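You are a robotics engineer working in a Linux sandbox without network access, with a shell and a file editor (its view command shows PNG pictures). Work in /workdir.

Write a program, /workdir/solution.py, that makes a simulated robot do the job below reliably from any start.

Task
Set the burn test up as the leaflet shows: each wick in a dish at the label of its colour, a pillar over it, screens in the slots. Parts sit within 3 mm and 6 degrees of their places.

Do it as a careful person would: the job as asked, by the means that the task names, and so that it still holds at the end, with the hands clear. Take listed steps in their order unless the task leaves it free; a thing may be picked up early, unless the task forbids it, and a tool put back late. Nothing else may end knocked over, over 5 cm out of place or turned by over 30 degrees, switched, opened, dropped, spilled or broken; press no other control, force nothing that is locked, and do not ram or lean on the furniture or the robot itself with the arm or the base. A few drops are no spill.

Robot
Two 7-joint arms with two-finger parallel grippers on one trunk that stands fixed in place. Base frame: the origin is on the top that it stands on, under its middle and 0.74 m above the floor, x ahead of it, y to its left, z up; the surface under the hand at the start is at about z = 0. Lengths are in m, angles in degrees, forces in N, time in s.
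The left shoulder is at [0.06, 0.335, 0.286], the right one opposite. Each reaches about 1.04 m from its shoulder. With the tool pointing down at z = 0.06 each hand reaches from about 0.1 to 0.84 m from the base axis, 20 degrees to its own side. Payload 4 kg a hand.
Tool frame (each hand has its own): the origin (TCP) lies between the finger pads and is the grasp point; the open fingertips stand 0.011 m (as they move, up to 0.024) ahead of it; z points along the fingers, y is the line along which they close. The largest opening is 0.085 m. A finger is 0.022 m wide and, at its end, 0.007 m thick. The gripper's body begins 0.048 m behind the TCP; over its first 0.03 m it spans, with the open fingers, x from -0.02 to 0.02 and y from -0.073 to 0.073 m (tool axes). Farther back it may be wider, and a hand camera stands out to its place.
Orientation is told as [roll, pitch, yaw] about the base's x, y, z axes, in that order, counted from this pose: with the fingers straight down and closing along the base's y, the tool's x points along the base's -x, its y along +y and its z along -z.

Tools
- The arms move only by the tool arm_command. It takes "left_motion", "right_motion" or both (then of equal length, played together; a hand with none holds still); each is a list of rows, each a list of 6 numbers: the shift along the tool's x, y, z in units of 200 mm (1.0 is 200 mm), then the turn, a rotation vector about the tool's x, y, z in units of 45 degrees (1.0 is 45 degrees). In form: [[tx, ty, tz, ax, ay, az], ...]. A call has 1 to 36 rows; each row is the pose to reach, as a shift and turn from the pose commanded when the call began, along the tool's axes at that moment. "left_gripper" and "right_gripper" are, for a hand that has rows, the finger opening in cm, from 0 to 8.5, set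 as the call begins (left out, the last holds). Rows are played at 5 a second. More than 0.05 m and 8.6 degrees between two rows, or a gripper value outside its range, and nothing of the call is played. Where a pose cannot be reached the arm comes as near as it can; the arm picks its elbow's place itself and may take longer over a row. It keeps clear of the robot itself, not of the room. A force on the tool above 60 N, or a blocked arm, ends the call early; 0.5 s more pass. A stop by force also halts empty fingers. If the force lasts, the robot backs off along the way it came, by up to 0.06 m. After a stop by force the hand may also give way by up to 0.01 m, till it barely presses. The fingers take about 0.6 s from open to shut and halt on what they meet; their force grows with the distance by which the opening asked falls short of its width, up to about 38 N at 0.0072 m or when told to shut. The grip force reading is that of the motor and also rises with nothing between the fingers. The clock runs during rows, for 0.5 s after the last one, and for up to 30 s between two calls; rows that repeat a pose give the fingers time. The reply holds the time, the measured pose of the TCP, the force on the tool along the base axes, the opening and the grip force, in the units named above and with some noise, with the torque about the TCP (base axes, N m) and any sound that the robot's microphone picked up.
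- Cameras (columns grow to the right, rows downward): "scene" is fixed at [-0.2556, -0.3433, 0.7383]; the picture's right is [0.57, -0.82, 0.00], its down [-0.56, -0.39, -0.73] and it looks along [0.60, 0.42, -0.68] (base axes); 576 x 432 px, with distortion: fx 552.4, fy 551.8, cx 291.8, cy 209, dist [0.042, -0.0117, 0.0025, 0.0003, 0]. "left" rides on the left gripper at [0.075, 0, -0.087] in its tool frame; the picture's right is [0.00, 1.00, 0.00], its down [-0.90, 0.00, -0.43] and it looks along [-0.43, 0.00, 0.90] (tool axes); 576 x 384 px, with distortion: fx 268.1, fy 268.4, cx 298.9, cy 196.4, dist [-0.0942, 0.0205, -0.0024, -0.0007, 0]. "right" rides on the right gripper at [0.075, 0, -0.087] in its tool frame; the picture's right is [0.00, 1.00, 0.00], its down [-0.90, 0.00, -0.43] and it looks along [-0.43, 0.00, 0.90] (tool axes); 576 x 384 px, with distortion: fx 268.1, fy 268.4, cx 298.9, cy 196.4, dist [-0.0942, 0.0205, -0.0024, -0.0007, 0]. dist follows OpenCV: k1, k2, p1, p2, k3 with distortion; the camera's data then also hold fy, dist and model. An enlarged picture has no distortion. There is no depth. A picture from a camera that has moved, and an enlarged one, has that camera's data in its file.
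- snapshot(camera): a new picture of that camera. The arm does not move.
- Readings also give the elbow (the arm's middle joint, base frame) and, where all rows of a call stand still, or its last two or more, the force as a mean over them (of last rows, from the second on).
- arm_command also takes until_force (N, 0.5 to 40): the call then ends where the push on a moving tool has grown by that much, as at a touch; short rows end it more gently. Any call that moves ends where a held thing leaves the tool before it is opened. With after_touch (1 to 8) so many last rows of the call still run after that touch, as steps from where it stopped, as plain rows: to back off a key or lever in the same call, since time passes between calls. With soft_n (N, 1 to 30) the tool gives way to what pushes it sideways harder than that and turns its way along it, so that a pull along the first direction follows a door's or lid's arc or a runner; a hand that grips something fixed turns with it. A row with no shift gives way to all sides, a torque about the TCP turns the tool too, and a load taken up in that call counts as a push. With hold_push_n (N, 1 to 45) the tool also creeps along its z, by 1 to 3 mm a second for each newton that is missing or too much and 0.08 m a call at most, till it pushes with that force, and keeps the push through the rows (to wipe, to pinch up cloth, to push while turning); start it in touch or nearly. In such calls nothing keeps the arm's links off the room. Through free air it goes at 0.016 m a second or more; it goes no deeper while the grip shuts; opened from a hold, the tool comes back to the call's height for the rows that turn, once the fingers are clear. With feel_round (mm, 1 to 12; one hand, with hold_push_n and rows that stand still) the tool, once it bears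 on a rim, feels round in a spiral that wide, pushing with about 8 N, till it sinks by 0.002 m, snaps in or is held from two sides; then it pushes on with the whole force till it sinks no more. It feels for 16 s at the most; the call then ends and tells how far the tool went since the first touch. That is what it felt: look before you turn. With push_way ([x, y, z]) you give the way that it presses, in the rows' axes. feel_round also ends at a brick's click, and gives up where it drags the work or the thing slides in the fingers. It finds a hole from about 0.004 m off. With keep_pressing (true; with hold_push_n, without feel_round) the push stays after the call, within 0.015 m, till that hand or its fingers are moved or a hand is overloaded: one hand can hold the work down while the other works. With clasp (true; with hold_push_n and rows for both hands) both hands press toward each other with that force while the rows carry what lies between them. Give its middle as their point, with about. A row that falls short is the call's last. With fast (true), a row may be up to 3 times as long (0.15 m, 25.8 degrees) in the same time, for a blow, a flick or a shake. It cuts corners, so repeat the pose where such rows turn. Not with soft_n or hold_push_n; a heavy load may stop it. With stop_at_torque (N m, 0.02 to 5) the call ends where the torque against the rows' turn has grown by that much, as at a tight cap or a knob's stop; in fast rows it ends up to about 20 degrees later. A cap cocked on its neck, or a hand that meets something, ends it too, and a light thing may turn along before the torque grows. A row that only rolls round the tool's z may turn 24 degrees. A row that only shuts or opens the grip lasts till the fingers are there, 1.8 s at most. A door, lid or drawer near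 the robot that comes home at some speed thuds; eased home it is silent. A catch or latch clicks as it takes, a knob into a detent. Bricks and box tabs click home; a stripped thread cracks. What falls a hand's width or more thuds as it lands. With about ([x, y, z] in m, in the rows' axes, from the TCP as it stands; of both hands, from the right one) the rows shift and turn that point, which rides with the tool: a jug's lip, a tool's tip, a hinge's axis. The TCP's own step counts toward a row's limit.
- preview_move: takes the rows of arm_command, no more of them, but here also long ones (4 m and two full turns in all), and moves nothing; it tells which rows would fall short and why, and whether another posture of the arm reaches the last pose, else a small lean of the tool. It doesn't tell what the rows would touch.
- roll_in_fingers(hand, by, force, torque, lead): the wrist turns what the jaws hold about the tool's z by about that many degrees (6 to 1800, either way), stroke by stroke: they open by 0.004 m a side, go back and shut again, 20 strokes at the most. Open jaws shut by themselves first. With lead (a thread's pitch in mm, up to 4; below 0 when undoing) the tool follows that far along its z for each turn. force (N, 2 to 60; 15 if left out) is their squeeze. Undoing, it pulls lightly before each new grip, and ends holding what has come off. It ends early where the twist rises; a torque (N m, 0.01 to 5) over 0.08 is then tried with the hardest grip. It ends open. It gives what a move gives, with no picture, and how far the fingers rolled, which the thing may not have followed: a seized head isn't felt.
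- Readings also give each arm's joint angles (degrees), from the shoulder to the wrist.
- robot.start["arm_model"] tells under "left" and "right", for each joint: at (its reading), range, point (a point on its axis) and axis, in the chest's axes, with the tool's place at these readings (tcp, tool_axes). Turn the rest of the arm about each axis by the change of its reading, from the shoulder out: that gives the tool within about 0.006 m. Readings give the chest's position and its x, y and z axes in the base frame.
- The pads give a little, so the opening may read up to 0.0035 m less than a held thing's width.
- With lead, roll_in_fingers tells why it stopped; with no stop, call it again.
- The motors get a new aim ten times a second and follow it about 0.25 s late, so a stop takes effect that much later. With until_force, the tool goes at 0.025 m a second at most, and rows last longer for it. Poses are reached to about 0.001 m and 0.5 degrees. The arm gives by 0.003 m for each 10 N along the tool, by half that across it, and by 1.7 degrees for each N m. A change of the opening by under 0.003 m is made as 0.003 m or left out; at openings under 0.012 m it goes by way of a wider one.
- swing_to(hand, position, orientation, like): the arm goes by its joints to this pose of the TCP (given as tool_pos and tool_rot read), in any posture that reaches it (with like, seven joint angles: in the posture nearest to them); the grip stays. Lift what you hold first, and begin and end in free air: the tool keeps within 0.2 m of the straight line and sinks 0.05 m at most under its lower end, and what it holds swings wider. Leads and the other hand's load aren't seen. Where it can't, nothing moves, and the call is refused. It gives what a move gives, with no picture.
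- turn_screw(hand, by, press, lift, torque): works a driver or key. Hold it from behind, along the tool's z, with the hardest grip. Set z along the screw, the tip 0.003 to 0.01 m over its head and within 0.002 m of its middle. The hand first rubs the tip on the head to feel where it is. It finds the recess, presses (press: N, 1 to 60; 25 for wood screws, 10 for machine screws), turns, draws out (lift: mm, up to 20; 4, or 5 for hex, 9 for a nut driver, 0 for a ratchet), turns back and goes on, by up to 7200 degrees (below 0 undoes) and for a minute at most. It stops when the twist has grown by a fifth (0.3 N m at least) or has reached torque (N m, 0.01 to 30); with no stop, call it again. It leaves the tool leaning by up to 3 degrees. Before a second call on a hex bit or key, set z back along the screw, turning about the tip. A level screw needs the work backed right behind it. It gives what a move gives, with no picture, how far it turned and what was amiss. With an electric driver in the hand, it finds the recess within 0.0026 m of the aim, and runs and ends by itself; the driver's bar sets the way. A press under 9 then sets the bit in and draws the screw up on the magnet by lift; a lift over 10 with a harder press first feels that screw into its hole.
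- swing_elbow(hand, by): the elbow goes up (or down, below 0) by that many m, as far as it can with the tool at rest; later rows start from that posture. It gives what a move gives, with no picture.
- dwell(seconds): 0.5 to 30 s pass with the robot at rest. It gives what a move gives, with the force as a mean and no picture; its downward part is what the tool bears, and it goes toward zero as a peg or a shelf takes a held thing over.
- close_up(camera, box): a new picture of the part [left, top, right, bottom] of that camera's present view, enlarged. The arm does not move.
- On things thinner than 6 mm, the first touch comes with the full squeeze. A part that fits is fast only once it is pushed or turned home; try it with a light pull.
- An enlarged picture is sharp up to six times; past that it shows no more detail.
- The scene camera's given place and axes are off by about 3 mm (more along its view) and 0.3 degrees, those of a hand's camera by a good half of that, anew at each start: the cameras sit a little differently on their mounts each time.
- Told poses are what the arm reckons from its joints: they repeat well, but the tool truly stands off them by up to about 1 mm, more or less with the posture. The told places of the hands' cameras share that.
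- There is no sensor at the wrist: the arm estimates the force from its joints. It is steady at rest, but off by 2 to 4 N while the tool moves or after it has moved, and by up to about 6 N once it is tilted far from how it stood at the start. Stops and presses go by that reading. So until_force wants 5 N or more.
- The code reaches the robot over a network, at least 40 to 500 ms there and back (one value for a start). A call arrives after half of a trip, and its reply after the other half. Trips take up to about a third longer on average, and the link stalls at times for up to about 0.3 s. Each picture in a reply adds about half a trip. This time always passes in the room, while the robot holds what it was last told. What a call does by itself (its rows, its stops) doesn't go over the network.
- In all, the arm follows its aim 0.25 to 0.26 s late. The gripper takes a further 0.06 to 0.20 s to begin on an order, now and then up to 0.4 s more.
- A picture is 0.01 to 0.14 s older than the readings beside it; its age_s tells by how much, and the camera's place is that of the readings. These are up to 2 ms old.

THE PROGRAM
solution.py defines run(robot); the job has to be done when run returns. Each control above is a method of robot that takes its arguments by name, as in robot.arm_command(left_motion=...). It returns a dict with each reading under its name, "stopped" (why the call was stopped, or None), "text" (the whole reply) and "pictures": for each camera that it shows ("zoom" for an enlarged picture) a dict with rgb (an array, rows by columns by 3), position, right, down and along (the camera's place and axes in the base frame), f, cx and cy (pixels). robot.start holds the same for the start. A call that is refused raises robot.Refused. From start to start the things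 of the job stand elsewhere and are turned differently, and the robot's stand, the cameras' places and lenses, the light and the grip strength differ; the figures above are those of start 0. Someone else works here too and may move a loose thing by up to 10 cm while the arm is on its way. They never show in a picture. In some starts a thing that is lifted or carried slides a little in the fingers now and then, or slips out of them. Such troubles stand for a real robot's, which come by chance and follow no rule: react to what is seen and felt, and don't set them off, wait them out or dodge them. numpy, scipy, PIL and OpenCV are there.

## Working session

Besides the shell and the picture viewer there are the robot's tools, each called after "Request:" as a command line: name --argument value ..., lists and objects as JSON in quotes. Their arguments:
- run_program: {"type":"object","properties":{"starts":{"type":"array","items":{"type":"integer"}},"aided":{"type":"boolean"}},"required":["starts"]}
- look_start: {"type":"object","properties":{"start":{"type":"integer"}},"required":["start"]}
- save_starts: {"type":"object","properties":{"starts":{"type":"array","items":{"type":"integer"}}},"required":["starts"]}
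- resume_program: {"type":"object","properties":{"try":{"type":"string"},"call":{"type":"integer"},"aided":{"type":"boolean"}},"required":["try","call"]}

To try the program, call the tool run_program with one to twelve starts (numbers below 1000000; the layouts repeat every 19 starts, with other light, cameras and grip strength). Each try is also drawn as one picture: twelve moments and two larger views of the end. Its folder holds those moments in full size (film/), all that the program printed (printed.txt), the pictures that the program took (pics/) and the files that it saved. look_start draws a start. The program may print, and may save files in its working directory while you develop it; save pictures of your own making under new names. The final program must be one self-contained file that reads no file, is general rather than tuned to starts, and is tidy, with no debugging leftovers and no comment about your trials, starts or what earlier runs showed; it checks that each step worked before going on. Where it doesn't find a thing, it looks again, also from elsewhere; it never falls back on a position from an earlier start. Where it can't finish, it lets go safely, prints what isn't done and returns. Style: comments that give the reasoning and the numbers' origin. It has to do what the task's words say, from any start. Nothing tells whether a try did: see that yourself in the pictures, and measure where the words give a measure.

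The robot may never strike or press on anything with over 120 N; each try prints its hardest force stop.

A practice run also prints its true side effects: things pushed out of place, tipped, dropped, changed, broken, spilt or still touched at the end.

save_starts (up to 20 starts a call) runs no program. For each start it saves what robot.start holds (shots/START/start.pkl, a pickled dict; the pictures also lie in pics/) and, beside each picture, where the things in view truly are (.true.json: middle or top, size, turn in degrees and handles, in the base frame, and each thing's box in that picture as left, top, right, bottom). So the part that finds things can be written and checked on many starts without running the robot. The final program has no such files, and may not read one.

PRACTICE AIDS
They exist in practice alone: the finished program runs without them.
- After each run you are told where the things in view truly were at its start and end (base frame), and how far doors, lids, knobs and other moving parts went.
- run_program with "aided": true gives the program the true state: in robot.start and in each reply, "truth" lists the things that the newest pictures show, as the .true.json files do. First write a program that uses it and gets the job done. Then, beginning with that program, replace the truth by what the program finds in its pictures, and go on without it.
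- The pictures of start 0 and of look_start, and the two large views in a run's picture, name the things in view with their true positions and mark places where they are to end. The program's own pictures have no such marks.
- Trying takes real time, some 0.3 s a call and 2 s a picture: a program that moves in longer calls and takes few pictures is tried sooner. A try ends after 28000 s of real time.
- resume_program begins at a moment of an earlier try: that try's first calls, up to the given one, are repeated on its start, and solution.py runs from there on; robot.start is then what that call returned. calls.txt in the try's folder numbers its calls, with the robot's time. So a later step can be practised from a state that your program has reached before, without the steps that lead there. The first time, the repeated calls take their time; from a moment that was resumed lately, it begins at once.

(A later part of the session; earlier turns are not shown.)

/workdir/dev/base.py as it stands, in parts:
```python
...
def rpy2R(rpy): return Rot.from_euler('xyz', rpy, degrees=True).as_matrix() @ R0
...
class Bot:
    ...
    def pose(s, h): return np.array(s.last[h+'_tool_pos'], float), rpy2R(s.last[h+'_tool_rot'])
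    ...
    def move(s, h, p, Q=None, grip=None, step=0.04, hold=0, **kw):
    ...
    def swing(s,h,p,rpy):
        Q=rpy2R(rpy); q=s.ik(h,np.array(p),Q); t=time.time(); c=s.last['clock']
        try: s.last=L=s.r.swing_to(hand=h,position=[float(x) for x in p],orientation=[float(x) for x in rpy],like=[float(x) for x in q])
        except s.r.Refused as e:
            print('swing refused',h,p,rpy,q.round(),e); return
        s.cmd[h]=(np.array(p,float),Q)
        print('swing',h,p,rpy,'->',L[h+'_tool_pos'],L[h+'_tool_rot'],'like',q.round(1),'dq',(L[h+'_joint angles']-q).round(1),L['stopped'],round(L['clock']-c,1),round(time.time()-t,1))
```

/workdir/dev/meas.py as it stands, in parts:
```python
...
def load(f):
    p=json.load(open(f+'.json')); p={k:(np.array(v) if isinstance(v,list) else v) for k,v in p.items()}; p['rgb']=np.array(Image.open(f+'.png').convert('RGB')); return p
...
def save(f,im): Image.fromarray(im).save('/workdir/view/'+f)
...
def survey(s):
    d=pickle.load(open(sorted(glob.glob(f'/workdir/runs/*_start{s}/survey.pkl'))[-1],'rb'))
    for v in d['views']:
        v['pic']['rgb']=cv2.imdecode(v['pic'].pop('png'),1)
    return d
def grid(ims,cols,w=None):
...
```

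```bash
cd /workdir && cat > /tmp/a.py <<'E'
exec(open('dev/meas.py').read())
d=survey(0)
ims=[v['pic']['rgb'] for v in d['views'] if v['tag']=='wide']
save('s0wide.png',grid(ims,3,576))
for t in d['truth']: print({k:v for k,v in t.items() if k!='box'})
E
python3 /tmp/a.py; ls runs runs/004_start0/pics runs/005_start0/pics runs/006_start0/pics | head -150
```

```text
{'name': 'burn test slab', 'centre': [0.328, 0.17, 0.012], 'size': [0.28, 0.11, 0.024], 'yaw': 177.0, 'tilt': 0, 'foot_top_z': [0.0, 0.024]}
{'name': 'drip dish', 'centre': [0.231, 0.321, 0.018], 'size': [0.054, 0.054, 0.02], 'yaw': 84.0, 'tilt': 20, 'foot_top_z': [-0.003, 0.039]}
{'name': 'red test wick', 'centre': [0.258, 0.494, 0.034], 'size': [0.02, 0.02, 0.068], 'yaw': -123.0, 'tilt': 0, 'foot_top_z': [0.0, 0.068]}
{'name': 'test pillar', 'centre': [0.167, -0.122, 0.026], 'size': [0.038, 0.038, 0.052], 'yaw': 101.0, 'tilt': 0, 'foot_top_z': [0.0, 0.052]}
{'name': 'drip dish', 'centre': [0.358, 0.323, 0.019], 'size': [0.054, 0.054, 0.02], 'yaw': -77.0, 'tilt': 0, 'foot_top_z': [0.009, 0.029]}
{'name': 'green test wick', 'centre': [0.283, 0.426, 0.043], 'size': [0.02, 0.02, 0.068], 'yaw': 118.0, 'tilt': 0, 'foot_top_z': [0.009, 0.077]}
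{'name': 'test pillar', 'centre': [0.179, -0.195, 0.019], 'size': [0.038, 0.038, 0.052], 'yaw': 84.0, 'tilt': 90, 'foot_top_z': [-0.008, 0.045]}
{'name': 'drip dish', 'centre': [0.458, 0.316, 0.019], 'size': [0.054, 0.054, 0.02], 'yaw': 89.0, 'tilt': 0, 'foot_top_z': [0.009, 0.029]}
{'name': 'blue test wick', 'centre': [0.378, 0.495, 0.008], 'size': [0.02, 0.02, 0.068], 'yaw': 17.0, 'tilt': 93, 'foot_top_z': [-0.008, 0.024]}
{'name': 'test pillar', 'centre': [0.318, -0.145, 0.035], 'size': [0.038, 0.038, 0.052], 'yaw': -90.0, 'tilt': 0, 'foot_top_z': [0.009, 0.061]}
{'name': 'draught screen', 'centre': [0.384, -0.145, 0.057], 'size': [0.08, 0.003, 0.095], 'yaw': -90.0, 'tilt': 2, 'foot_top_z': [0.009, 0.104]}
{'name': 'draught screen', 'centre': [0.449, -0.145, 0.057], 'size': [0.08, 0.003, 0.095], 'yaw': -90.0, 'tilt': 2, 'foot_top_z': [0.009, 0.104]}
{'name': 'burn test leaflet', 'centre': [0.62, 0.099, 0.133], 'size': [0.42, 0.193, 0.265], 'yaw': -92.0, 'tilt': 0, 'foot_top_z': [0.0, 0.265]}
{'name': 'screen board', 'centre': [0.35, -0.145, 0.014], 'size': [0.16, 0.24, 0.027], 'yaw': -90.0, 'tilt': 0, 'foot_top_z': [0.0, 0.027]}
{'name': 'dish board', 'centre': [0.349, 0.362, 0.005], 'size': [0.16, 0.24, 0.009], 'yaw': -77.0, 'tilt': 0, 'foot_top_z': [0.0, 0.009]}
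{'name': 'green t-shirt', 'centre': [0.344, -0.393, 0.036], 'corners': [[0.236, -0.326, 0.002], [0.312, -0.488, 0.008], [0.456, -0.451, 0.001], [0.383, -0.31, 0.01]], 'top_z': 0.132, 'own_corners': [[0.264, -0.39, 0.003], [0.34, -0.371, 0.002], [0.362, -0.493, 0.001], [0.285, -0.322, 0.003]], 'lies_open': 0.18, 'neck': [0.438, -0.446, 0.002]}
{'name': 'yellow tea towel', 'centre': [0.332, 0.643, 0.021], 'corners': [[0.159, 0.699, 0.001], [0.211, 0.573, 0.012], [0.373, 0.526, 0.001], [0.399, 0.765, 0.009]], 'top_z': 0.078, 'own_corners': [[0.427, 0.724, 0.001], [0.379, 0.636, 0.001], [0.383, 0.556, 0.001], [0.159, 0.699, 0.001]], 'lies_open': 0.24}
runs:
002_start7
003_start0
004_start0
005_start0
006_start0
007_start1
007_start4
008_start0
008_start1
008_start2
008_start3
008_start4
008_start5
008_start6
008_start7
008_start8
008_start9
009_start10
009_start11
009_start12
009_start13
009_start14
009_start15
009_start16
009_start17
009_start18

runs/004_start0/pics:
000_left.json
000_left.png
000_right.json
000_right.png
000_scene.json
000_scene.png
002_zoom.json
002_zoom.png
003_zoom.json
003_zoom.png
006_left.json
006_left.png
007_zoom.json
007_zoom.png
009_zoom.json
009_zoom.png
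011_zoom.json
011_zoom.png
014_zoom.json
014_zoom.png
015_zoom.json
015_zoom.png
018_left.json
018_left.png
019_zoom.json
019_zoom.png
021_zoom.json
021_zoom.png
022_zoom.json
022_zoom.png
025_zoom.json
025_zoom.png
027_zoom.json
027_zoom.png
031_zoom.json
031_zoom.png

runs/005_start0/pics:
000_left.json
000_left.png
000_right.json
000_right.png
000_scene.json
000_scene.png
003_zoom.json
003_zoom.png
006_zoom.json
006_zoom.png
008_zoom.json
008_zoom.png
010_zoom.json
010_zoom.png
013_zoom.json
013_zoom.png
017_right.json
017_right.png
019_right.json
019_right.png
021_right.json
021_right.png
024_right.json
024_right.png
029_left.json
029_left.png
030_zoom.json
030_zoom.png
033_zoom.json
033_zoom.png
034_scene.json
034_scene.png
047_right.json
047_right.png
049_right.json
049_right.png
052_right.json
052_right.png
054_right.json
054_right.png
056_right.json
056_right.png

runs/006_start0/pics:
000_left.json
000_left.png
000_right.json
000_right.png
000_scene.json
000_scene.png
006_zoom.json
006_zoom.png
008_zoom.json
008_zoom.png
014_left.json
014_left.png
017_zoom.json
017_zoom.png
019_zoom.json
019_zoom.png
021_zoom.json
021_zoom.png
024_zoom.json
024_zoom.png
028_zoom.json
028_zoom.png
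029_zoom.json
029_zoom.png
031_zoom.json
031_zoom.png
032_right.json
032_right.png
035_left.json
035_left.png
```

View /workdir/view/s0wide.png

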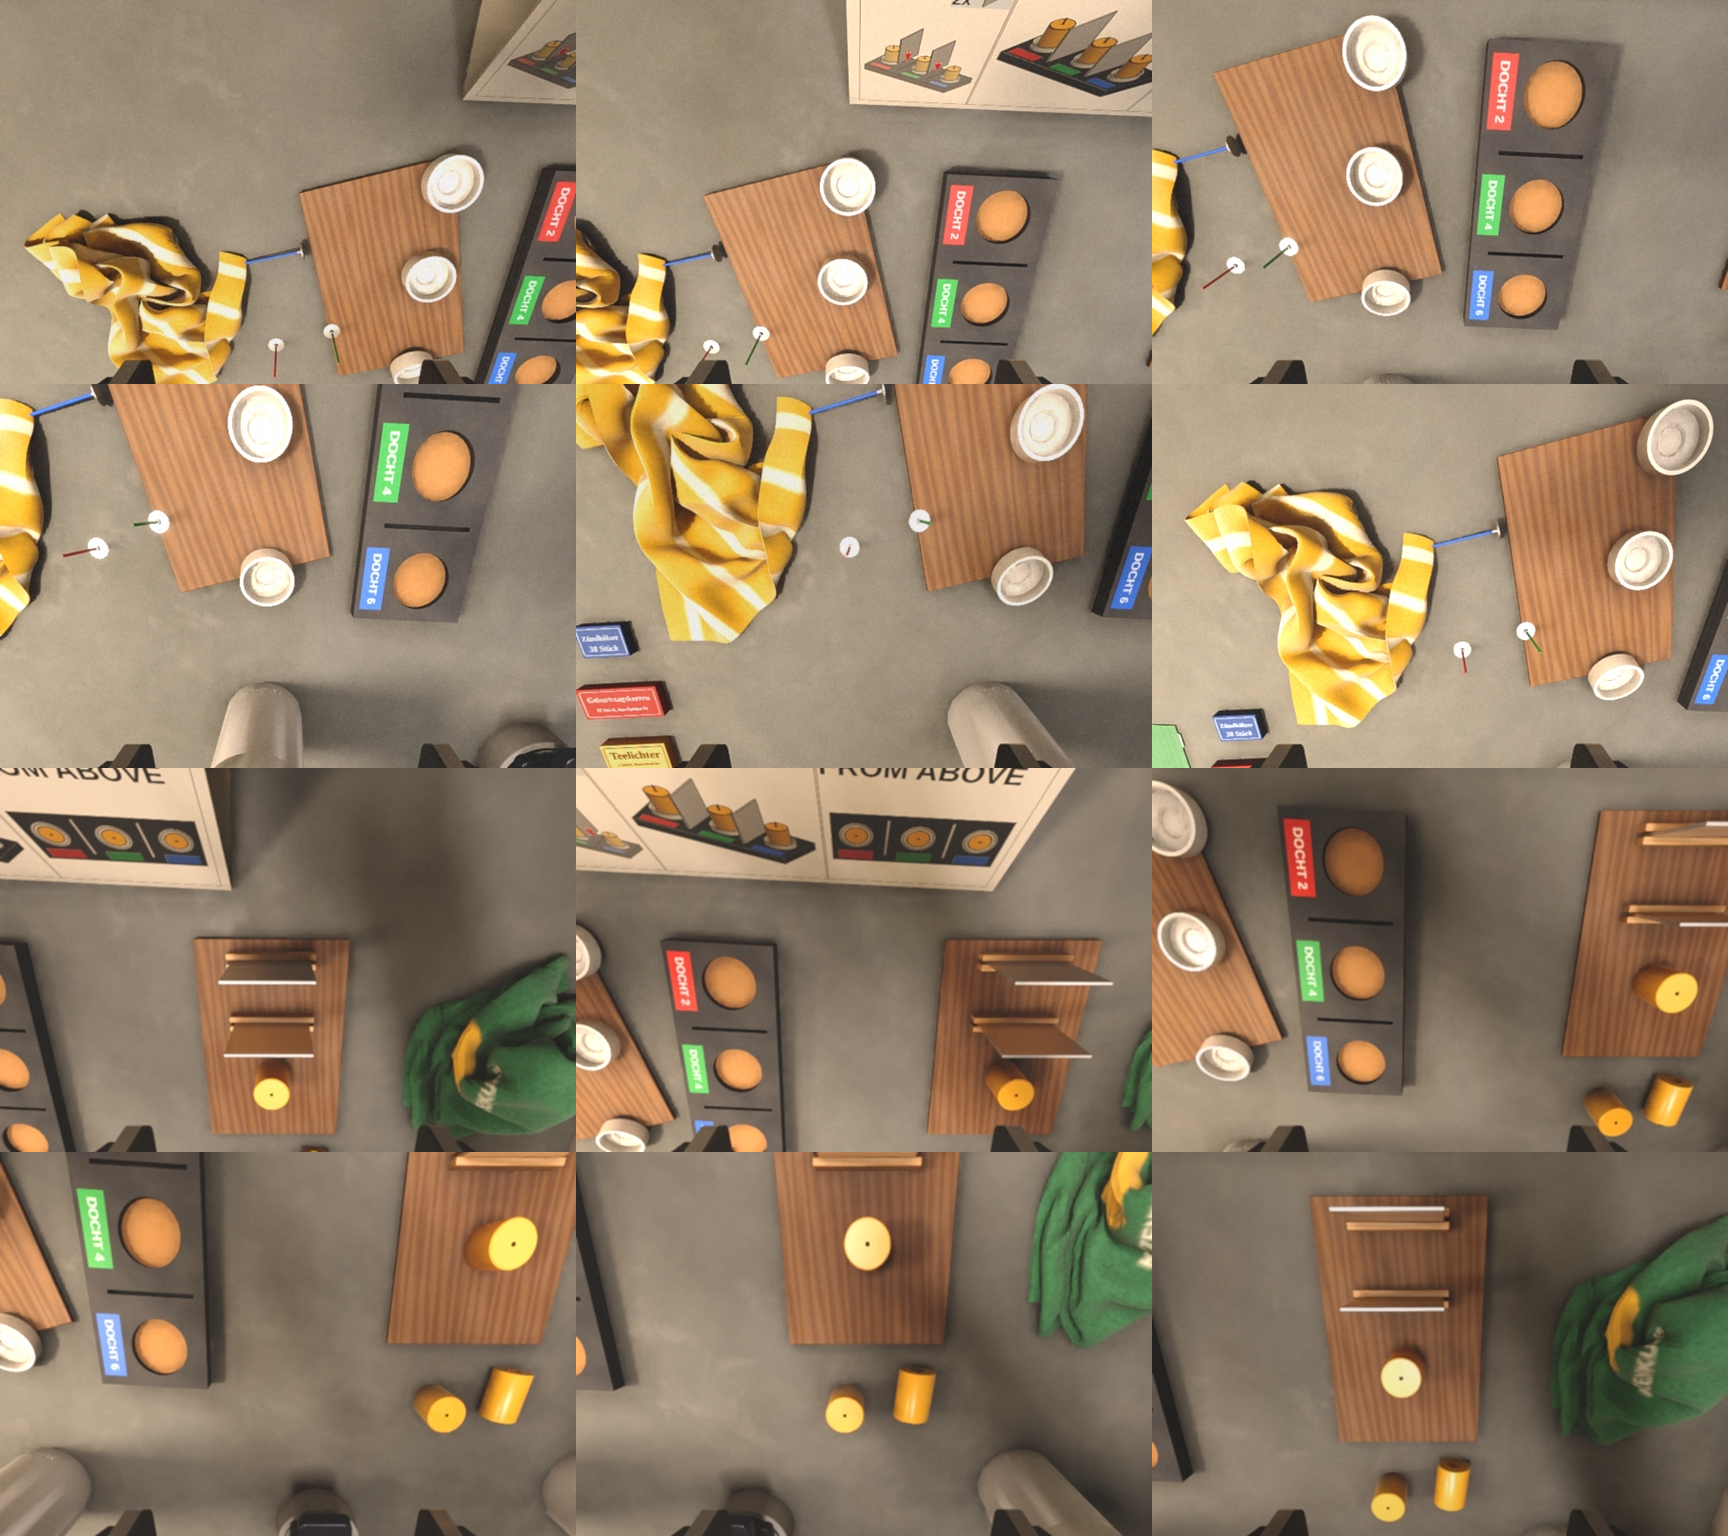

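View /workdir/start0/pics/000_scene.png

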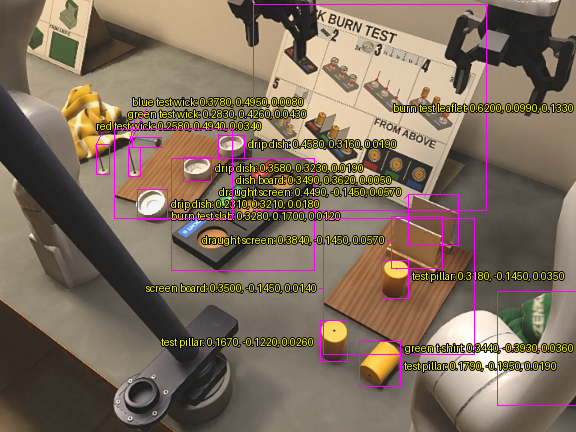

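```bash
cd /workdir && cat > /tmp/a.py <<'E'
exec(open('dev/meas.py').read())
for s in range(19):
    d=pickle.load(open(sorted(glob.glob(f'/workdir/runs/*_start{s}/survey.pkl'))[-1],'rb'))
    o=[]
    for key,c in (('slab','B'),('drip dish','D'),('wick','W'),('pillar','P'),('draught','S')):
        o.append(c+':'+' '.join('(%d,%d,%d%s)'%(*(np.array(t['centre'])*1000).round(),(' y%d'%t['yaw'] if c in 'BS' or t['tilt']>5 else '')+(' t%d'%t['tilt'] if t['tilt']>3 else '')) for t in d['truth'] if key in t['name']))
    print(s,' '.join(o))
E
python3 /tmp/a.py
```

```text
0 B:(328,170,12 y177) D:(231,321,18 y84 t20) (358,323,19) (458,316,19) W:(258,494,34) (283,426,43) (378,495,8 y17 t93) P:(167,-122,26) (179,-195,19 y84 t90) (318,-145,35) S:(384,-145,57 y-90) (449,-145,57 y-90)
1 B:(327,214,12 y-4) D:(213,436,18 y-26 t21) (352,460,19) (420,408,19) W:(242,553,43) (289,511,43) (507,455,5 y-71 t97) P:(106,-14,26) (182,-108,19 y-92 t90) (317,-45,35) S:(382,-46,57 y-91) (447,-47,57 y-91)
2 B:(235,26,12 y-10) D:(254,324,19) (316,235,19) (464,253,19) W:(243,442,5 y31 t97) (361,406,34) (456,385,43) P:(137,-151,26) (256,-242,35) (314,-197,35) S:(380,-197,57 y-90) (445,-197,57 y-90)
3 B:(331,73,12 y-20) D:(220,278,16 y-114 t13) (363,340,19) (483,337,16 y-121 t15) W:(218,427,34) (308,406,43) (516,408,5 y118 t97) P:(251,-95,35) (273,-216,35) (305,-144,35) S:(371,-149,57 y-94) (436,-153,57 y-94)
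4 B:(247,166,12 y-161) D:(125,419,17 y-170 t17) (213,368,19) (359,320,17 y-136 t16) W:(135,505,34) (196,491,43) (364,541,5 y28 t97) P:(71,-81,26) (160,-140,35) (218,-95,35) S:(284,-95,57 y-90) (349,-95,57 y-90)
5 B:(309,172,12 y-170) D:(224,339,19) (367,302,19) (449,301,19) W:(237,417,43) (400,410,43) (463,386,43) P:(240,-127,35) (275,-229,35) (299,-170,35) S:(364,-169,57 y-89) (429,-167,57 y-89)
6 B:(333,209,12 y-23) D:(250,412,19) (327,447,19) (468,429,16 y-79 t15) W:(256,587,6 y-174 t97) (363,538,43) (431,545,43) P:(241,-15,35) (267,-127,35) (292,-68,35) S:(358,-76,57 y-98) (422,-85,57 y-98)
7 B:(347,213,12 y18) D:(265,425,19) (351,435,19) (445,404,19) W:(269,485,43) (317,543,43) (467,520,43) P:(148,-15,26) (260,-90,35) (318,-45,35) S:(384,-45,57 y-90) (449,-45,57 y-90)
8 B:(254,167,12 y179) D:(235,310,18 y43 t19) (364,349,19) (462,270,17 y84 t17) W:(302,379,43) (345,413,43) (459,399,43) P:(148,-98,26) (257,-190,35) (316,-145,35) S:(381,-145,57 y-90) (446,-146,57 y-90)
9 B:(246,188,12 y-179) D:(255,357,19) (383,346,19) (479,377,19) W:(269,487,43) (410,463,43) (445,483,43) P:(218,-118,35) (247,-186,35) (299,-134,35) S:(364,-126,57 y-83) (428,-117,57 y-83)
10 B:(266,184,12 y20) D:(156,375,19) (266,418,19) (374,405,19) W:(111,483,5 y54 t97) (198,506,43) (360,550,5 y2 t97) P:(73,-99,26) (160,-140,35) (218,-95,35) S:(284,-95,57 y-90) (349,-95,57 y-90)
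11 B:(345,233,12 y-7) D:(257,390,19) (331,397,19) (424,391,19) W:(239,524,43) (285,506,43) (450,529,43) P:(136,-16,26) (232,-129,35) (310,-74,35) S:(375,-72,57 y-88) (440,-70,57 y-88)
12 B:(313,108,12 y92) D:(214,344,19 y-172 t22) (338,322,19) (416,355,19) W:(262,485,5 y1 t97) (333,407,43) (399,445,43) P:(89,-98,26) (260,-190,35) (318,-145,35) S:(384,-145,57 y-90) (449,-145,57 y-90)
13 B:(314,212,12 y174) D:(265,425,19) (350,425,19) (484,440,16 y152 t14) W:(186,501,5 y82 t97) (337,591,5 y-5 t97) (469,535,43) P:(147,-45,26) (260,-90,35) (318,-45,35) S:(384,-45,57 y-90) (449,-45,57 y-90)
14 B:(316,161,12 y-20) D:(254,393,19) (338,375,19) (473,366,16 y-63 t13) W:(281,484,43) (372,436,43) (431,475,43) P:(183,-146,19 y-91 t90) (318,-95,35) (186,-88,26) S:(384,-95,57 y-90) (449,-95,57 y-90)
15 B:(252,214,12 y-68) D:(269,435,19) (354,431,19) (467,450,19) W:(280,497,43) (403,600,5 y178 t97) (464,514,43) P:(185,-55,19 y-94 t90) (256,-126,35) (316,-84,35) S:(381,-87,57 y-93) (446,-90,57 y-93)
16 B:(337,202,12 y170) D:(247,323,16 y-87 t15) (349,354,19) (444,397,19) W:(276,430,43) (344,486,43) (468,454,43) P:(150,-62,26) (178,-167,19 y-95 t90) (316,-114,35) S:(382,-117,57 y-92) (447,-119,57 y-92)
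17 B:(259,163,12 y168) D:(207,434,19) (302,405,19) (381,377,19) W:(258,488,43) (323,456,43) (406,440,43) P:(128,1,19 y85 t90) (236,-97,35) (265,-27,35) S:(331,-26,57 y-89) (396,-24,57 y-89)
18 B:(236,119,12 y-125) D:(219,330,16 y-2 t15) (350,325,19) (435,325,19) W:(275,392,43) (416,419,43) (513,443,5 y-87 t97) P:(256,-120,35) (177,-222,19 y-88 t90) (291,-183,35) S:(381,-159,57 y-88) (446,-156,57 y-88)
```

```bash
cd /workdir && cat > dev/ex2.py <<'E'
import io, contextlib
def run(robot):
    with contextlib.redirect_stdout(io.StringIO()) as f:
        try: go(robot)
        finally: open('log.txt','w').write(f.getvalue())
def go(robot):
    b = Bot(robot); T=list(robot.start['truth']); out=[]
    def get(k): return [t for t in T if k in t['name']]
    def shot(h,tag,box=(170,130,428,302)):
        r=robot.close_up(camera=h,box=list(box)); p=dict(r['pictures']['zoom']); p['png']=cv2.imencode('.png',p.pop('rgb'))[1]
        out.append(dict(pic=p,hand=h,tag=tag,pos=b.last[h+'_tool_pos'],rot=b.last[h+'_tool_rot'],gap=b.last[h+'_finger_gap'],truth=r.get('truth')))
        pickle.dump(dict(views=out,truth=T),open('shots.pkl','wb'))
        print('  shot',tag,[(t['name'][-6:],t['centre'],t['tilt'],t['yaw']) for t in r['truth'] if 'tilt' in t and np.linalg.norm(np.array(t['centre'])-b.last[h+'_tool_pos'])<0.075])
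        return r['truth']
    def near(tr,k,p):
        c=[t for t in tr if k in t['name']]
        return min(c,key=lambda t:np.linalg.norm(np.array(t['centre'])[:2]-p[:2]))
    def fine(h,p,Q):
        b.move(h,p,Q,hold=1); e=np.array(p)-b.pose(h)[0]
        b.move(h,np.array(p)+e,Q,hold=1); return e
    S=get('slab')[0]; c=np.array(S['centre']); a=np.radians(S['yaw']); ex=np.array([np.cos(a),np.sin(a),0]); ey=np.array([-np.sin(a),np.cos(a),0])
    rec=[c+ex*x+ey*0.008 for x in (-0.1,0,0.1)]
    D=rpy2R([0,0,180]); Z=np.array([0,0,1.]); xy=lambda p,z:np.array([p[0],p[1],z])
    b.swing('left',[0.35,0.35,0.3],[0,0,180]); b.swing('right',[0.35,-0.2,0.3],[0,0,180])
    h='left'
    for t,r,off in zip(get('drip dish'),rec,(0,0.0015,0.003)):
        p=np.array(t['centre'])
        b.move(h,xy(p,0.15),D,grip=7.5); b.move(h,xy(p,0.07),D,hold=1)
        p=np.array(near(shot(h,'dish hover'),'drip dish',p)['centre'])
        b.move(h,p+Z*0.0212,D,hold=1); shot(h,'dish pre')
        b.move(h,p+Z*0.0212,D,grip=5.0,hold=4); shot(h,'dish grip')
        b.move(h,xy(p,0.13),D); r=r+[off,0,0]; b.move(h,xy(r,0.13),D); e=fine(h,xy(r,0.062),D); shot(h,'dish above')
        b.move(h,xy(r,0.040)+e,D,step=0.002,until_force=10); shot(h,'dish down')
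        b.move(h,b.cmd[h][0],D,grip=6.5,hold=3); shot(h,'dish open')
        b.move(h,xy(r,0.13),D); shot(h,'dish left')
    for k,r,off in zip(('red test','green test','blue test'),rec,(0,0.0015,0.003)):
        p=np.array(get(k)[0]['centre'])
        b.move(h,xy(b.cmd[h][0],0.2),D,grip=3);b.move(h,xy(p,0.2),D); b.move(h,xy(p,0.12),D,hold=1)
        p=np.array(near(shot(h,'wick hover'),k,p)['centre'])
        b.move(h,p+Z*0.038,D,hold=1); shot(h,'wick pre')
        b.move(h,p+Z*0.038,D,grip=0,hold=4); shot(h,'wick grip')
        b.move(h,xy(p,0.19),D); r=r+[off,0,0]; b.move(h,xy(r,0.19),D); e=fine(h,xy(r,0.105),D); shot(h,'wick above')
        b.move(h,xy(r,0.085)+e,D,step=0.002,until_force=6); shot(h,'wick down')
        b.move(h,b.cmd[h][0],D,grip=2.5,hold=3); shot(h,'wick open')
        b.move(h,xy(r,0.15),D); shot(h,'wick left')
    b.move(h,[0.35,0.45,0.3],D)
    h='right'
    for t,r,off in zip(get('pillar'),rec,(0,0.002,0.004)):
        p=np.array(t['centre'])
        b.move(h,xy(b.cmd[h][0],0.22),D,grip=5.5);b.move(h,xy(p,0.22),D); b.move(h,xy(p,0.11),D,hold=1)
        p=np.array(near(shot(h,'pil hover'),'pillar',p)['centre'])
        b.move(h,p+Z*0.026,D,hold=1); shot(h,'pil pre')
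        b.move(h,p+Z*0.026,D,grip=3.4,hold=4); shot(h,'pil grip')
        b.move(h,xy(p,0.2),D); r=r+[off,0,0]; b.move(h,xy(r,0.2),D); e=fine(h,xy(r,0.148),D); shot(h,'pil above')
        b.move(h,xy(r,0.12)+e,D,step=0.004,until_force=8); shot(h,'pil half')
        b.move(h,xy(r,0.065)+e,D,step=0.004,until_force=8); shot(h,'pil down')
        b.move(h,b.cmd[h][0],D,grip=5.5,hold=3); shot(h,'pil open')
        b.move(h,xy(r,0.15),D); shot(h,'pil left')
    for t,x,off in zip(get('draught'),(-0.05,0.05),(0,0.0015)):
        p=np.array(t['centre']); G=rpy2R([0,0,t['yaw']+180]); r=c+ex*(x+off)+ey*0.004
        yw=(S['yaw']+90)%180; G2=rpy2R([0,0,yw])
        b.move(h,xy(b.cmd[h][0],0.25),grip=2.5);b.move(h,xy(p,0.25),G); b.move(h,xy(p,0.15),G,hold=1)
        p=np.array(near(shot(h,'scr hover'),'draught',p)['centre'])
        b.move(h,xy(p,0.108),G,hold=1); shot(h,'scr pre')
        b.move(h,xy(p,0.108),G,grip=0,hold=4); shot(h,'scr grip')
        b.move(h,xy(p,0.22),G); b.move(h,xy(r,0.22),G2); e=fine(h,xy(r,0.128),G2); shot(h,'scr above')
        b.move(h,xy(r,0.095)+e,G2,step=0.002,until_force=10); shot(h,'scr down')
        b.move(h,b.cmd[h][0],G2,grip=2.5,hold=3); shot(h,'scr open')
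        b.move(h,xy(r,0.2),G2); shot(h,'scr left')
    b.move(h,[0.3,-0.1,0.3])
E
cat dev/base.py dev/ex2.py > solution.py
```

```text
(no output)
```

Request:
run_program --starts '[5]' --aided true

```text
start 5: the program ran to its end; ended at 348 s after 216 calls; force stops 0; side effects: none; picture: runs/010_start5/film.png
truly, at the start (base frame, m): burn test slab middle [0.309, 0.172, 0.012], turned -170.0 degrees; drip dish middle [0.224, 0.339, 0.019], turned 157.0 degrees; red test wick middle [0.237, 0.417, 0.043], turned -118.0 degrees; test pillar middle [0.24, -0.127, 0.035], turned -89.0 degrees; drip dish middle [0.367, 0.302, 0.019], turned 74.0 degrees; green test wick middle [0.4, 0.41, 0.043], turned -35.0 degrees; test pillar middle [0.275, -0.229, 0.035], turned -56.0 degrees; drip dish middle [0.449, 0.301, 0.019], turned -177.0 degrees; blue test wick middle [0.463, 0.386, 0.043], turned 16.0 degrees; test pillar middle [0.299, -0.17, 0.035], turned -89.0 degrees; draught screen middle [0.364, -0.169, 0.057], turned -89.0 degrees; draught screen middle [0.429, -0.167, 0.057], turned -89.0 degrees; green t-shirt middle [0.344, -0.393, 0.036], its own corners (two of the hem, then the upper outer ends) [[0.264, -0.39, 0.003], [0.339, -0.371, 0.002], [0.362, -0.493, 0.001], [0.284, -0.322, 0.003]], the middle of its top edge [0.437, -0.447, 0.002], 18% lying open; burn test leaflet middle [0.631, 0.065, 0.133], turned -90.0 degrees; screen board middle [0.331, -0.17, 0.014], turned -89.0 degrees; dish board middle [0.343, 0.364, 0.005], turned -95.0 degrees
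truly, at the end (base frame, m): burn test slab middle [0.309, 0.172, 0.012], turned -170.0 degrees; drip dish middle [0.224, 0.339, 0.019], turned 157.0 degrees; red test wick middle [0.237, 0.417, 0.043], turned -118.0 degrees; test pillar middle [0.409, 0.182, 0.041], turned -89.0 degrees; drip dish middle [0.31, 0.164, 0.025], turned 72.0 degrees; green test wick middle [0.4, 0.41, 0.043], turned -35.0 degrees; test pillar middle [0.314, 0.164, 0.048], turned -57.0 degrees; drip dish middle [0.211, 0.148, 0.025], turned -178.0 degrees; blue test wick middle [0.463, 0.386, 0.043], turned 16.0 degrees; test pillar middle [0.207, 0.147, 0.048], turned -85.0 degrees; draught screen middle [0.356, 0.177, 0.056], turned -80.0 degrees; draught screen middle [0.261, 0.16, 0.057], turned -80.0 degrees; screen board middle [0.329, -0.17, 0.014], turned -89.0 degrees; dish board middle [0.343, 0.364, 0.005], turned -95.0 degrees; yellow tea towel middle [0.332, 0.643, 0.021], its own corners [[0.427, 0.724, 0.001], [0.379, 0.636, 0.001], [0.384, 0.552, 0.001], [0.159, 0.699, 0.001]], 24% lying open; green t-shirt middle [0.344, -0.393, 0.036], its own corners (two of the hem, then the upper outer ends) [[0.264, -0.39, 0.003], [0.339, -0.371, 0.002], [0.362, -0.493, 0.001], [0.284, -0.322, 0.003]], the middle of its top edge [0.437, -0.447, 0.002], 18% lying open
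```

```bash
cd /workdir && cut -c1-260 runs/010_start5/log.txt | sed -e "s/ q \[[^]]*\]//" | grep -n -E "shot|until|force" | cut -c1-200 | head -90
```

```text
5:  shot dish hover []
7:  shot dish pre []
9:  shot dish grip []
14:  shot dish above []
15:move left [ 0.4092  0.1814 -0.0645] [  0.   0. 180.] -> [0.4096, 0.1814, 0.0451] [-0.1, -0.1, 180.0] F [0.2, 1.1, 0.9] gap 0.0504 0.1 stopped in row 11 (left hand): the force on the tool changed by
16:  shot dish down []
18:  shot dish open []
20:  shot dish left []
23:  shot dish hover [('p dish', [0.367, 0.302, 0.019], 0, 74.0)]
25:  shot dish pre [('p dish', [0.367, 0.302, 0.019], 0, 74.0)]
27:  shot dish grip [('p dish', [0.367, 0.302, 0.019], 0, 74.0)]
32:  shot dish above [('t slab', [0.309, 0.172, 0.012], 0, -170.0), ('p dish', [0.312, 0.164, 0.041], 0, 74.0)]
33:move left [0.3121 0.164  0.0406] [  0.   0. 180.] -> [0.3116, 0.1641, 0.0523] [0.1, -0.1, 180.0] F [-1.3, 0.0, -2.1] gap 0.054 20.9 stopped in row 8 (left hand): the force on the tool changed by as
34:  shot dish down [('t slab', [0.309, 0.172, 0.012], 0, -170.0), ('p dish', [0.312, 0.164, 0.032], 6, 73.0)]
36:  shot dish open [('t slab', [0.309, 0.172, 0.012], 0, -170.0), ('p dish', [0.31, 0.164, 0.025], 0, 72.0)]
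38:  shot dish left []
41:  shot dish hover [('p dish', [0.449, 0.301, 0.019], 0, -177.0)]
43:  shot dish pre [('p dish', [0.449, 0.301, 0.019], 0, -177.0)]
45:  shot dish grip [('p dish', [0.449, 0.301, 0.019], 0, -177.0)]
50:  shot dish above [('p dish', [0.215, 0.146, 0.04], 0, -177.0)]
51:move left [0.2146 0.1464 0.0397] [  0.   0. 180.] -> [0.2151, 0.1461, 0.0551] [0.0, 0.1, -180.0] F [-0.7, 1.0, -3.4] gap 0.054 20.5 stopped in row 6 (left hand): the force on the tool changed by as
52:  shot dish down [('p dish', [0.215, 0.146, 0.034], 2, -177.0)]
54:  shot dish open [('p dish', [0.214, 0.147, 0.031], 15, -176.0)]
56:  shot dish left []
60:  shot wick hover []
62:  shot wick pre [('t wick', [0.237, 0.417, 0.043], 0, -118.0)]
64:  shot wick grip [('t wick', [0.237, 0.417, 0.043], 0, -118.0)]
69:  shot wick above []
71:  shot wick down []
73:  shot wick open []
75:  shot wick left []
79:  shot wick hover []
81:  shot wick pre [('t wick', [0.4, 0.41, 0.043], 0, -35.0)]
83:  shot wick grip [('t wick', [0.4, 0.41, 0.043], 0, -35.0)]
88:  shot wick above []
90:  shot wick down [('t slab', [0.309, 0.172, 0.012], 0, -170.0), ('p dish', [0.31, 0.164, 0.025], 0, 72.0)]
92:  shot wick open [('t slab', [0.309, 0.172, 0.012], 0, -170.0), ('p dish', [0.31, 0.164, 0.025], 0, 72.0)]
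94:  shot wick left []
98:  shot wick hover []
100:  shot wick pre [('t wick', [0.463, 0.386, 0.043], 0, 16.0)]
102:  shot wick grip [('t wick', [0.463, 0.386, 0.043], 0, 16.0)]
107:  shot wick above [('p dish', [0.214, 0.147, 0.031], 15, -176.0)]
109:  shot wick down [('p dish', [0.214, 0.147, 0.031], 15, -176.0)]
111:  shot wick open [('p dish', [0.214, 0.147, 0.031], 15, -176.0)]
113:  shot wick left []
118:  shot pil hover []
120:  shot pil pre [('pillar', [0.24, -0.127, 0.035], 0, -89.0)]
122:  shot pil grip [('pillar', [0.24, -0.126, 0.035], 0, -89.0)]
127:  shot pil above [('pillar', [0.409, 0.181, 0.122], 0, -89.0)]
129:  shot pil half [('pillar', [0.409, 0.181, 0.094], 0, -89.0)]
131:  shot pil down [('pillar', [0.409, 0.182, 0.041], 0, -89.0)]
133:  shot pil open [('pillar', [0.409, 0.182, 0.041], 0, -89.0)]
135:  shot pil left []
139:  shot pil hover []
141:  shot pil pre [('pillar', [0.275, -0.229, 0.035], 0, -56.0), ('pillar', [0.299, -0.17, 0.035], 0, -89.0)]
143:  shot pil grip [('pillar', [0.275, -0.228, 0.035], 0, -56.0), ('pillar', [0.299, -0.17, 0.035], 0, -89.0)]
148:  shot pil above [('pillar', [0.313, 0.164, 0.122], 0, -56.0)]
150:  shot pil half [('pillar', [0.314, 0.164, 0.094], 0, -56.0)]
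151:move right [0.3135 0.1634 0.064 ] [  0.   0. 180.] -> [0.3129, 0.1645, 0.0734] [-0.2, 0.0, -179.9] F [0.1, -0.6, 1.7] gap 0.0373 20.7 stopped in row 14 (right hand): the force on the tool changed 
152:  shot pil down [('t slab', [0.309, 0.172, 0.012], 0, -170.0), ('p dish', [0.31, 0.164, 0.025], 0, 72.0), ('pillar', [0.314, 0.164, 0.048], 0, -57.0)]
154:  shot pil open [('t slab', [0.309, 0.172, 0.012], 0, -170.0), ('p dish', [0.31, 0.164, 0.025], 0, 72.0), ('pillar', [0.314, 0.164, 0.048], 0, -57.0)]
156:  shot pil left []
160:  shot pil hover []
162:  shot pil pre [('pillar', [0.299, -0.17, 0.035], 0, -89.0), ('screen', [0.364, -0.169, 0.057], 2, -89.0), (' board', [0.331, -0.17, 0.014], 0, -89.0)]
164:  shot pil grip [('pillar', [0.299, -0.17, 0.035], 0, -89.0), ('screen', [0.364, -0.169, 0.057], 2, -89.0), (' board', [0.331, -0.17, 0.014], 0, -89.0)]
169:  shot pil above [('pillar', [0.216, 0.147, 0.121], 0, -89.0)]
171:  shot pil half [('pillar', [0.216, 0.147, 0.093], 0, -89.0)]
172:move right [0.216  0.1469 0.0638] [  0.   0. 180.] -> [0.2159, 0.1469, 0.0833] [-0.1, -0.1, -179.9] F [1.6, -0.5, -1.0] gap 0.038 21.3 stopped in row 12 (right hand): the force on the tool changed
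173:  shot pil down [('p dish', [0.213, 0.147, 0.031], 8, -179.0), ('pillar', [0.216, 0.147, 0.057], 3, -89.0)]
175:  shot pil open [('p dish', [0.211, 0.148, 0.025], 0, -178.0), ('pillar', [0.207, 0.147, 0.048], 0, -85.0)]
177:  shot pil left []
181:  shot scr hover []
183:  shot scr pre [('screen', [0.364, -0.169, 0.057], 2, -89.0)]
185:  shot scr grip [('screen', [0.365, -0.169, 0.057], 1, -89.0)]
190:  shot scr above [('screen', [0.359, 0.178, 0.076], 0, -80.0)]
191:move right [0.3585 0.1769 0.096 ] [  0.   0. 100.] -> [0.3583, 0.1768, 0.1086] [0.0, 0.2, 99.8] F [1.0, -0.2, 0.6] gap 0.0029 17.4 stopped in row 14 (right hand): the force on the tool changed by 
192:  shot scr down [('screen', [0.359, 0.177, 0.057], 0, -80.0)]
194:  shot scr open [('screen', [0.356, 0.177, 0.056], 4, -80.0)]
196:  shot scr left []
200:  shot scr hover []
202:  shot scr pre [('screen', [0.428, -0.168, 0.057], 2, -89.0)]
204:  shot scr grip [('screen', [0.429, -0.168, 0.057], 0, -89.0)]
209:  shot scr above [('screen', [0.26, 0.159, 0.076], 0, -80.0)]
210:move right [0.2588 0.1592 0.0952] [  0.   0. 100.] -> [0.2595, 0.1596, 0.1077] [-0.2, -0.2, 100.3] F [0.0, -1.2, 2.4] gap 0.0029 17.5 stopped in row 15 (right hand): the force on the tool changed 
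211:  shot scr down [('screen', [0.26, 0.16, 0.057], 0, -80.0)]
213:  shot scr open [('screen', [0.261, 0.16, 0.057], 1, -80.0)]
215:  shot scr left []
```

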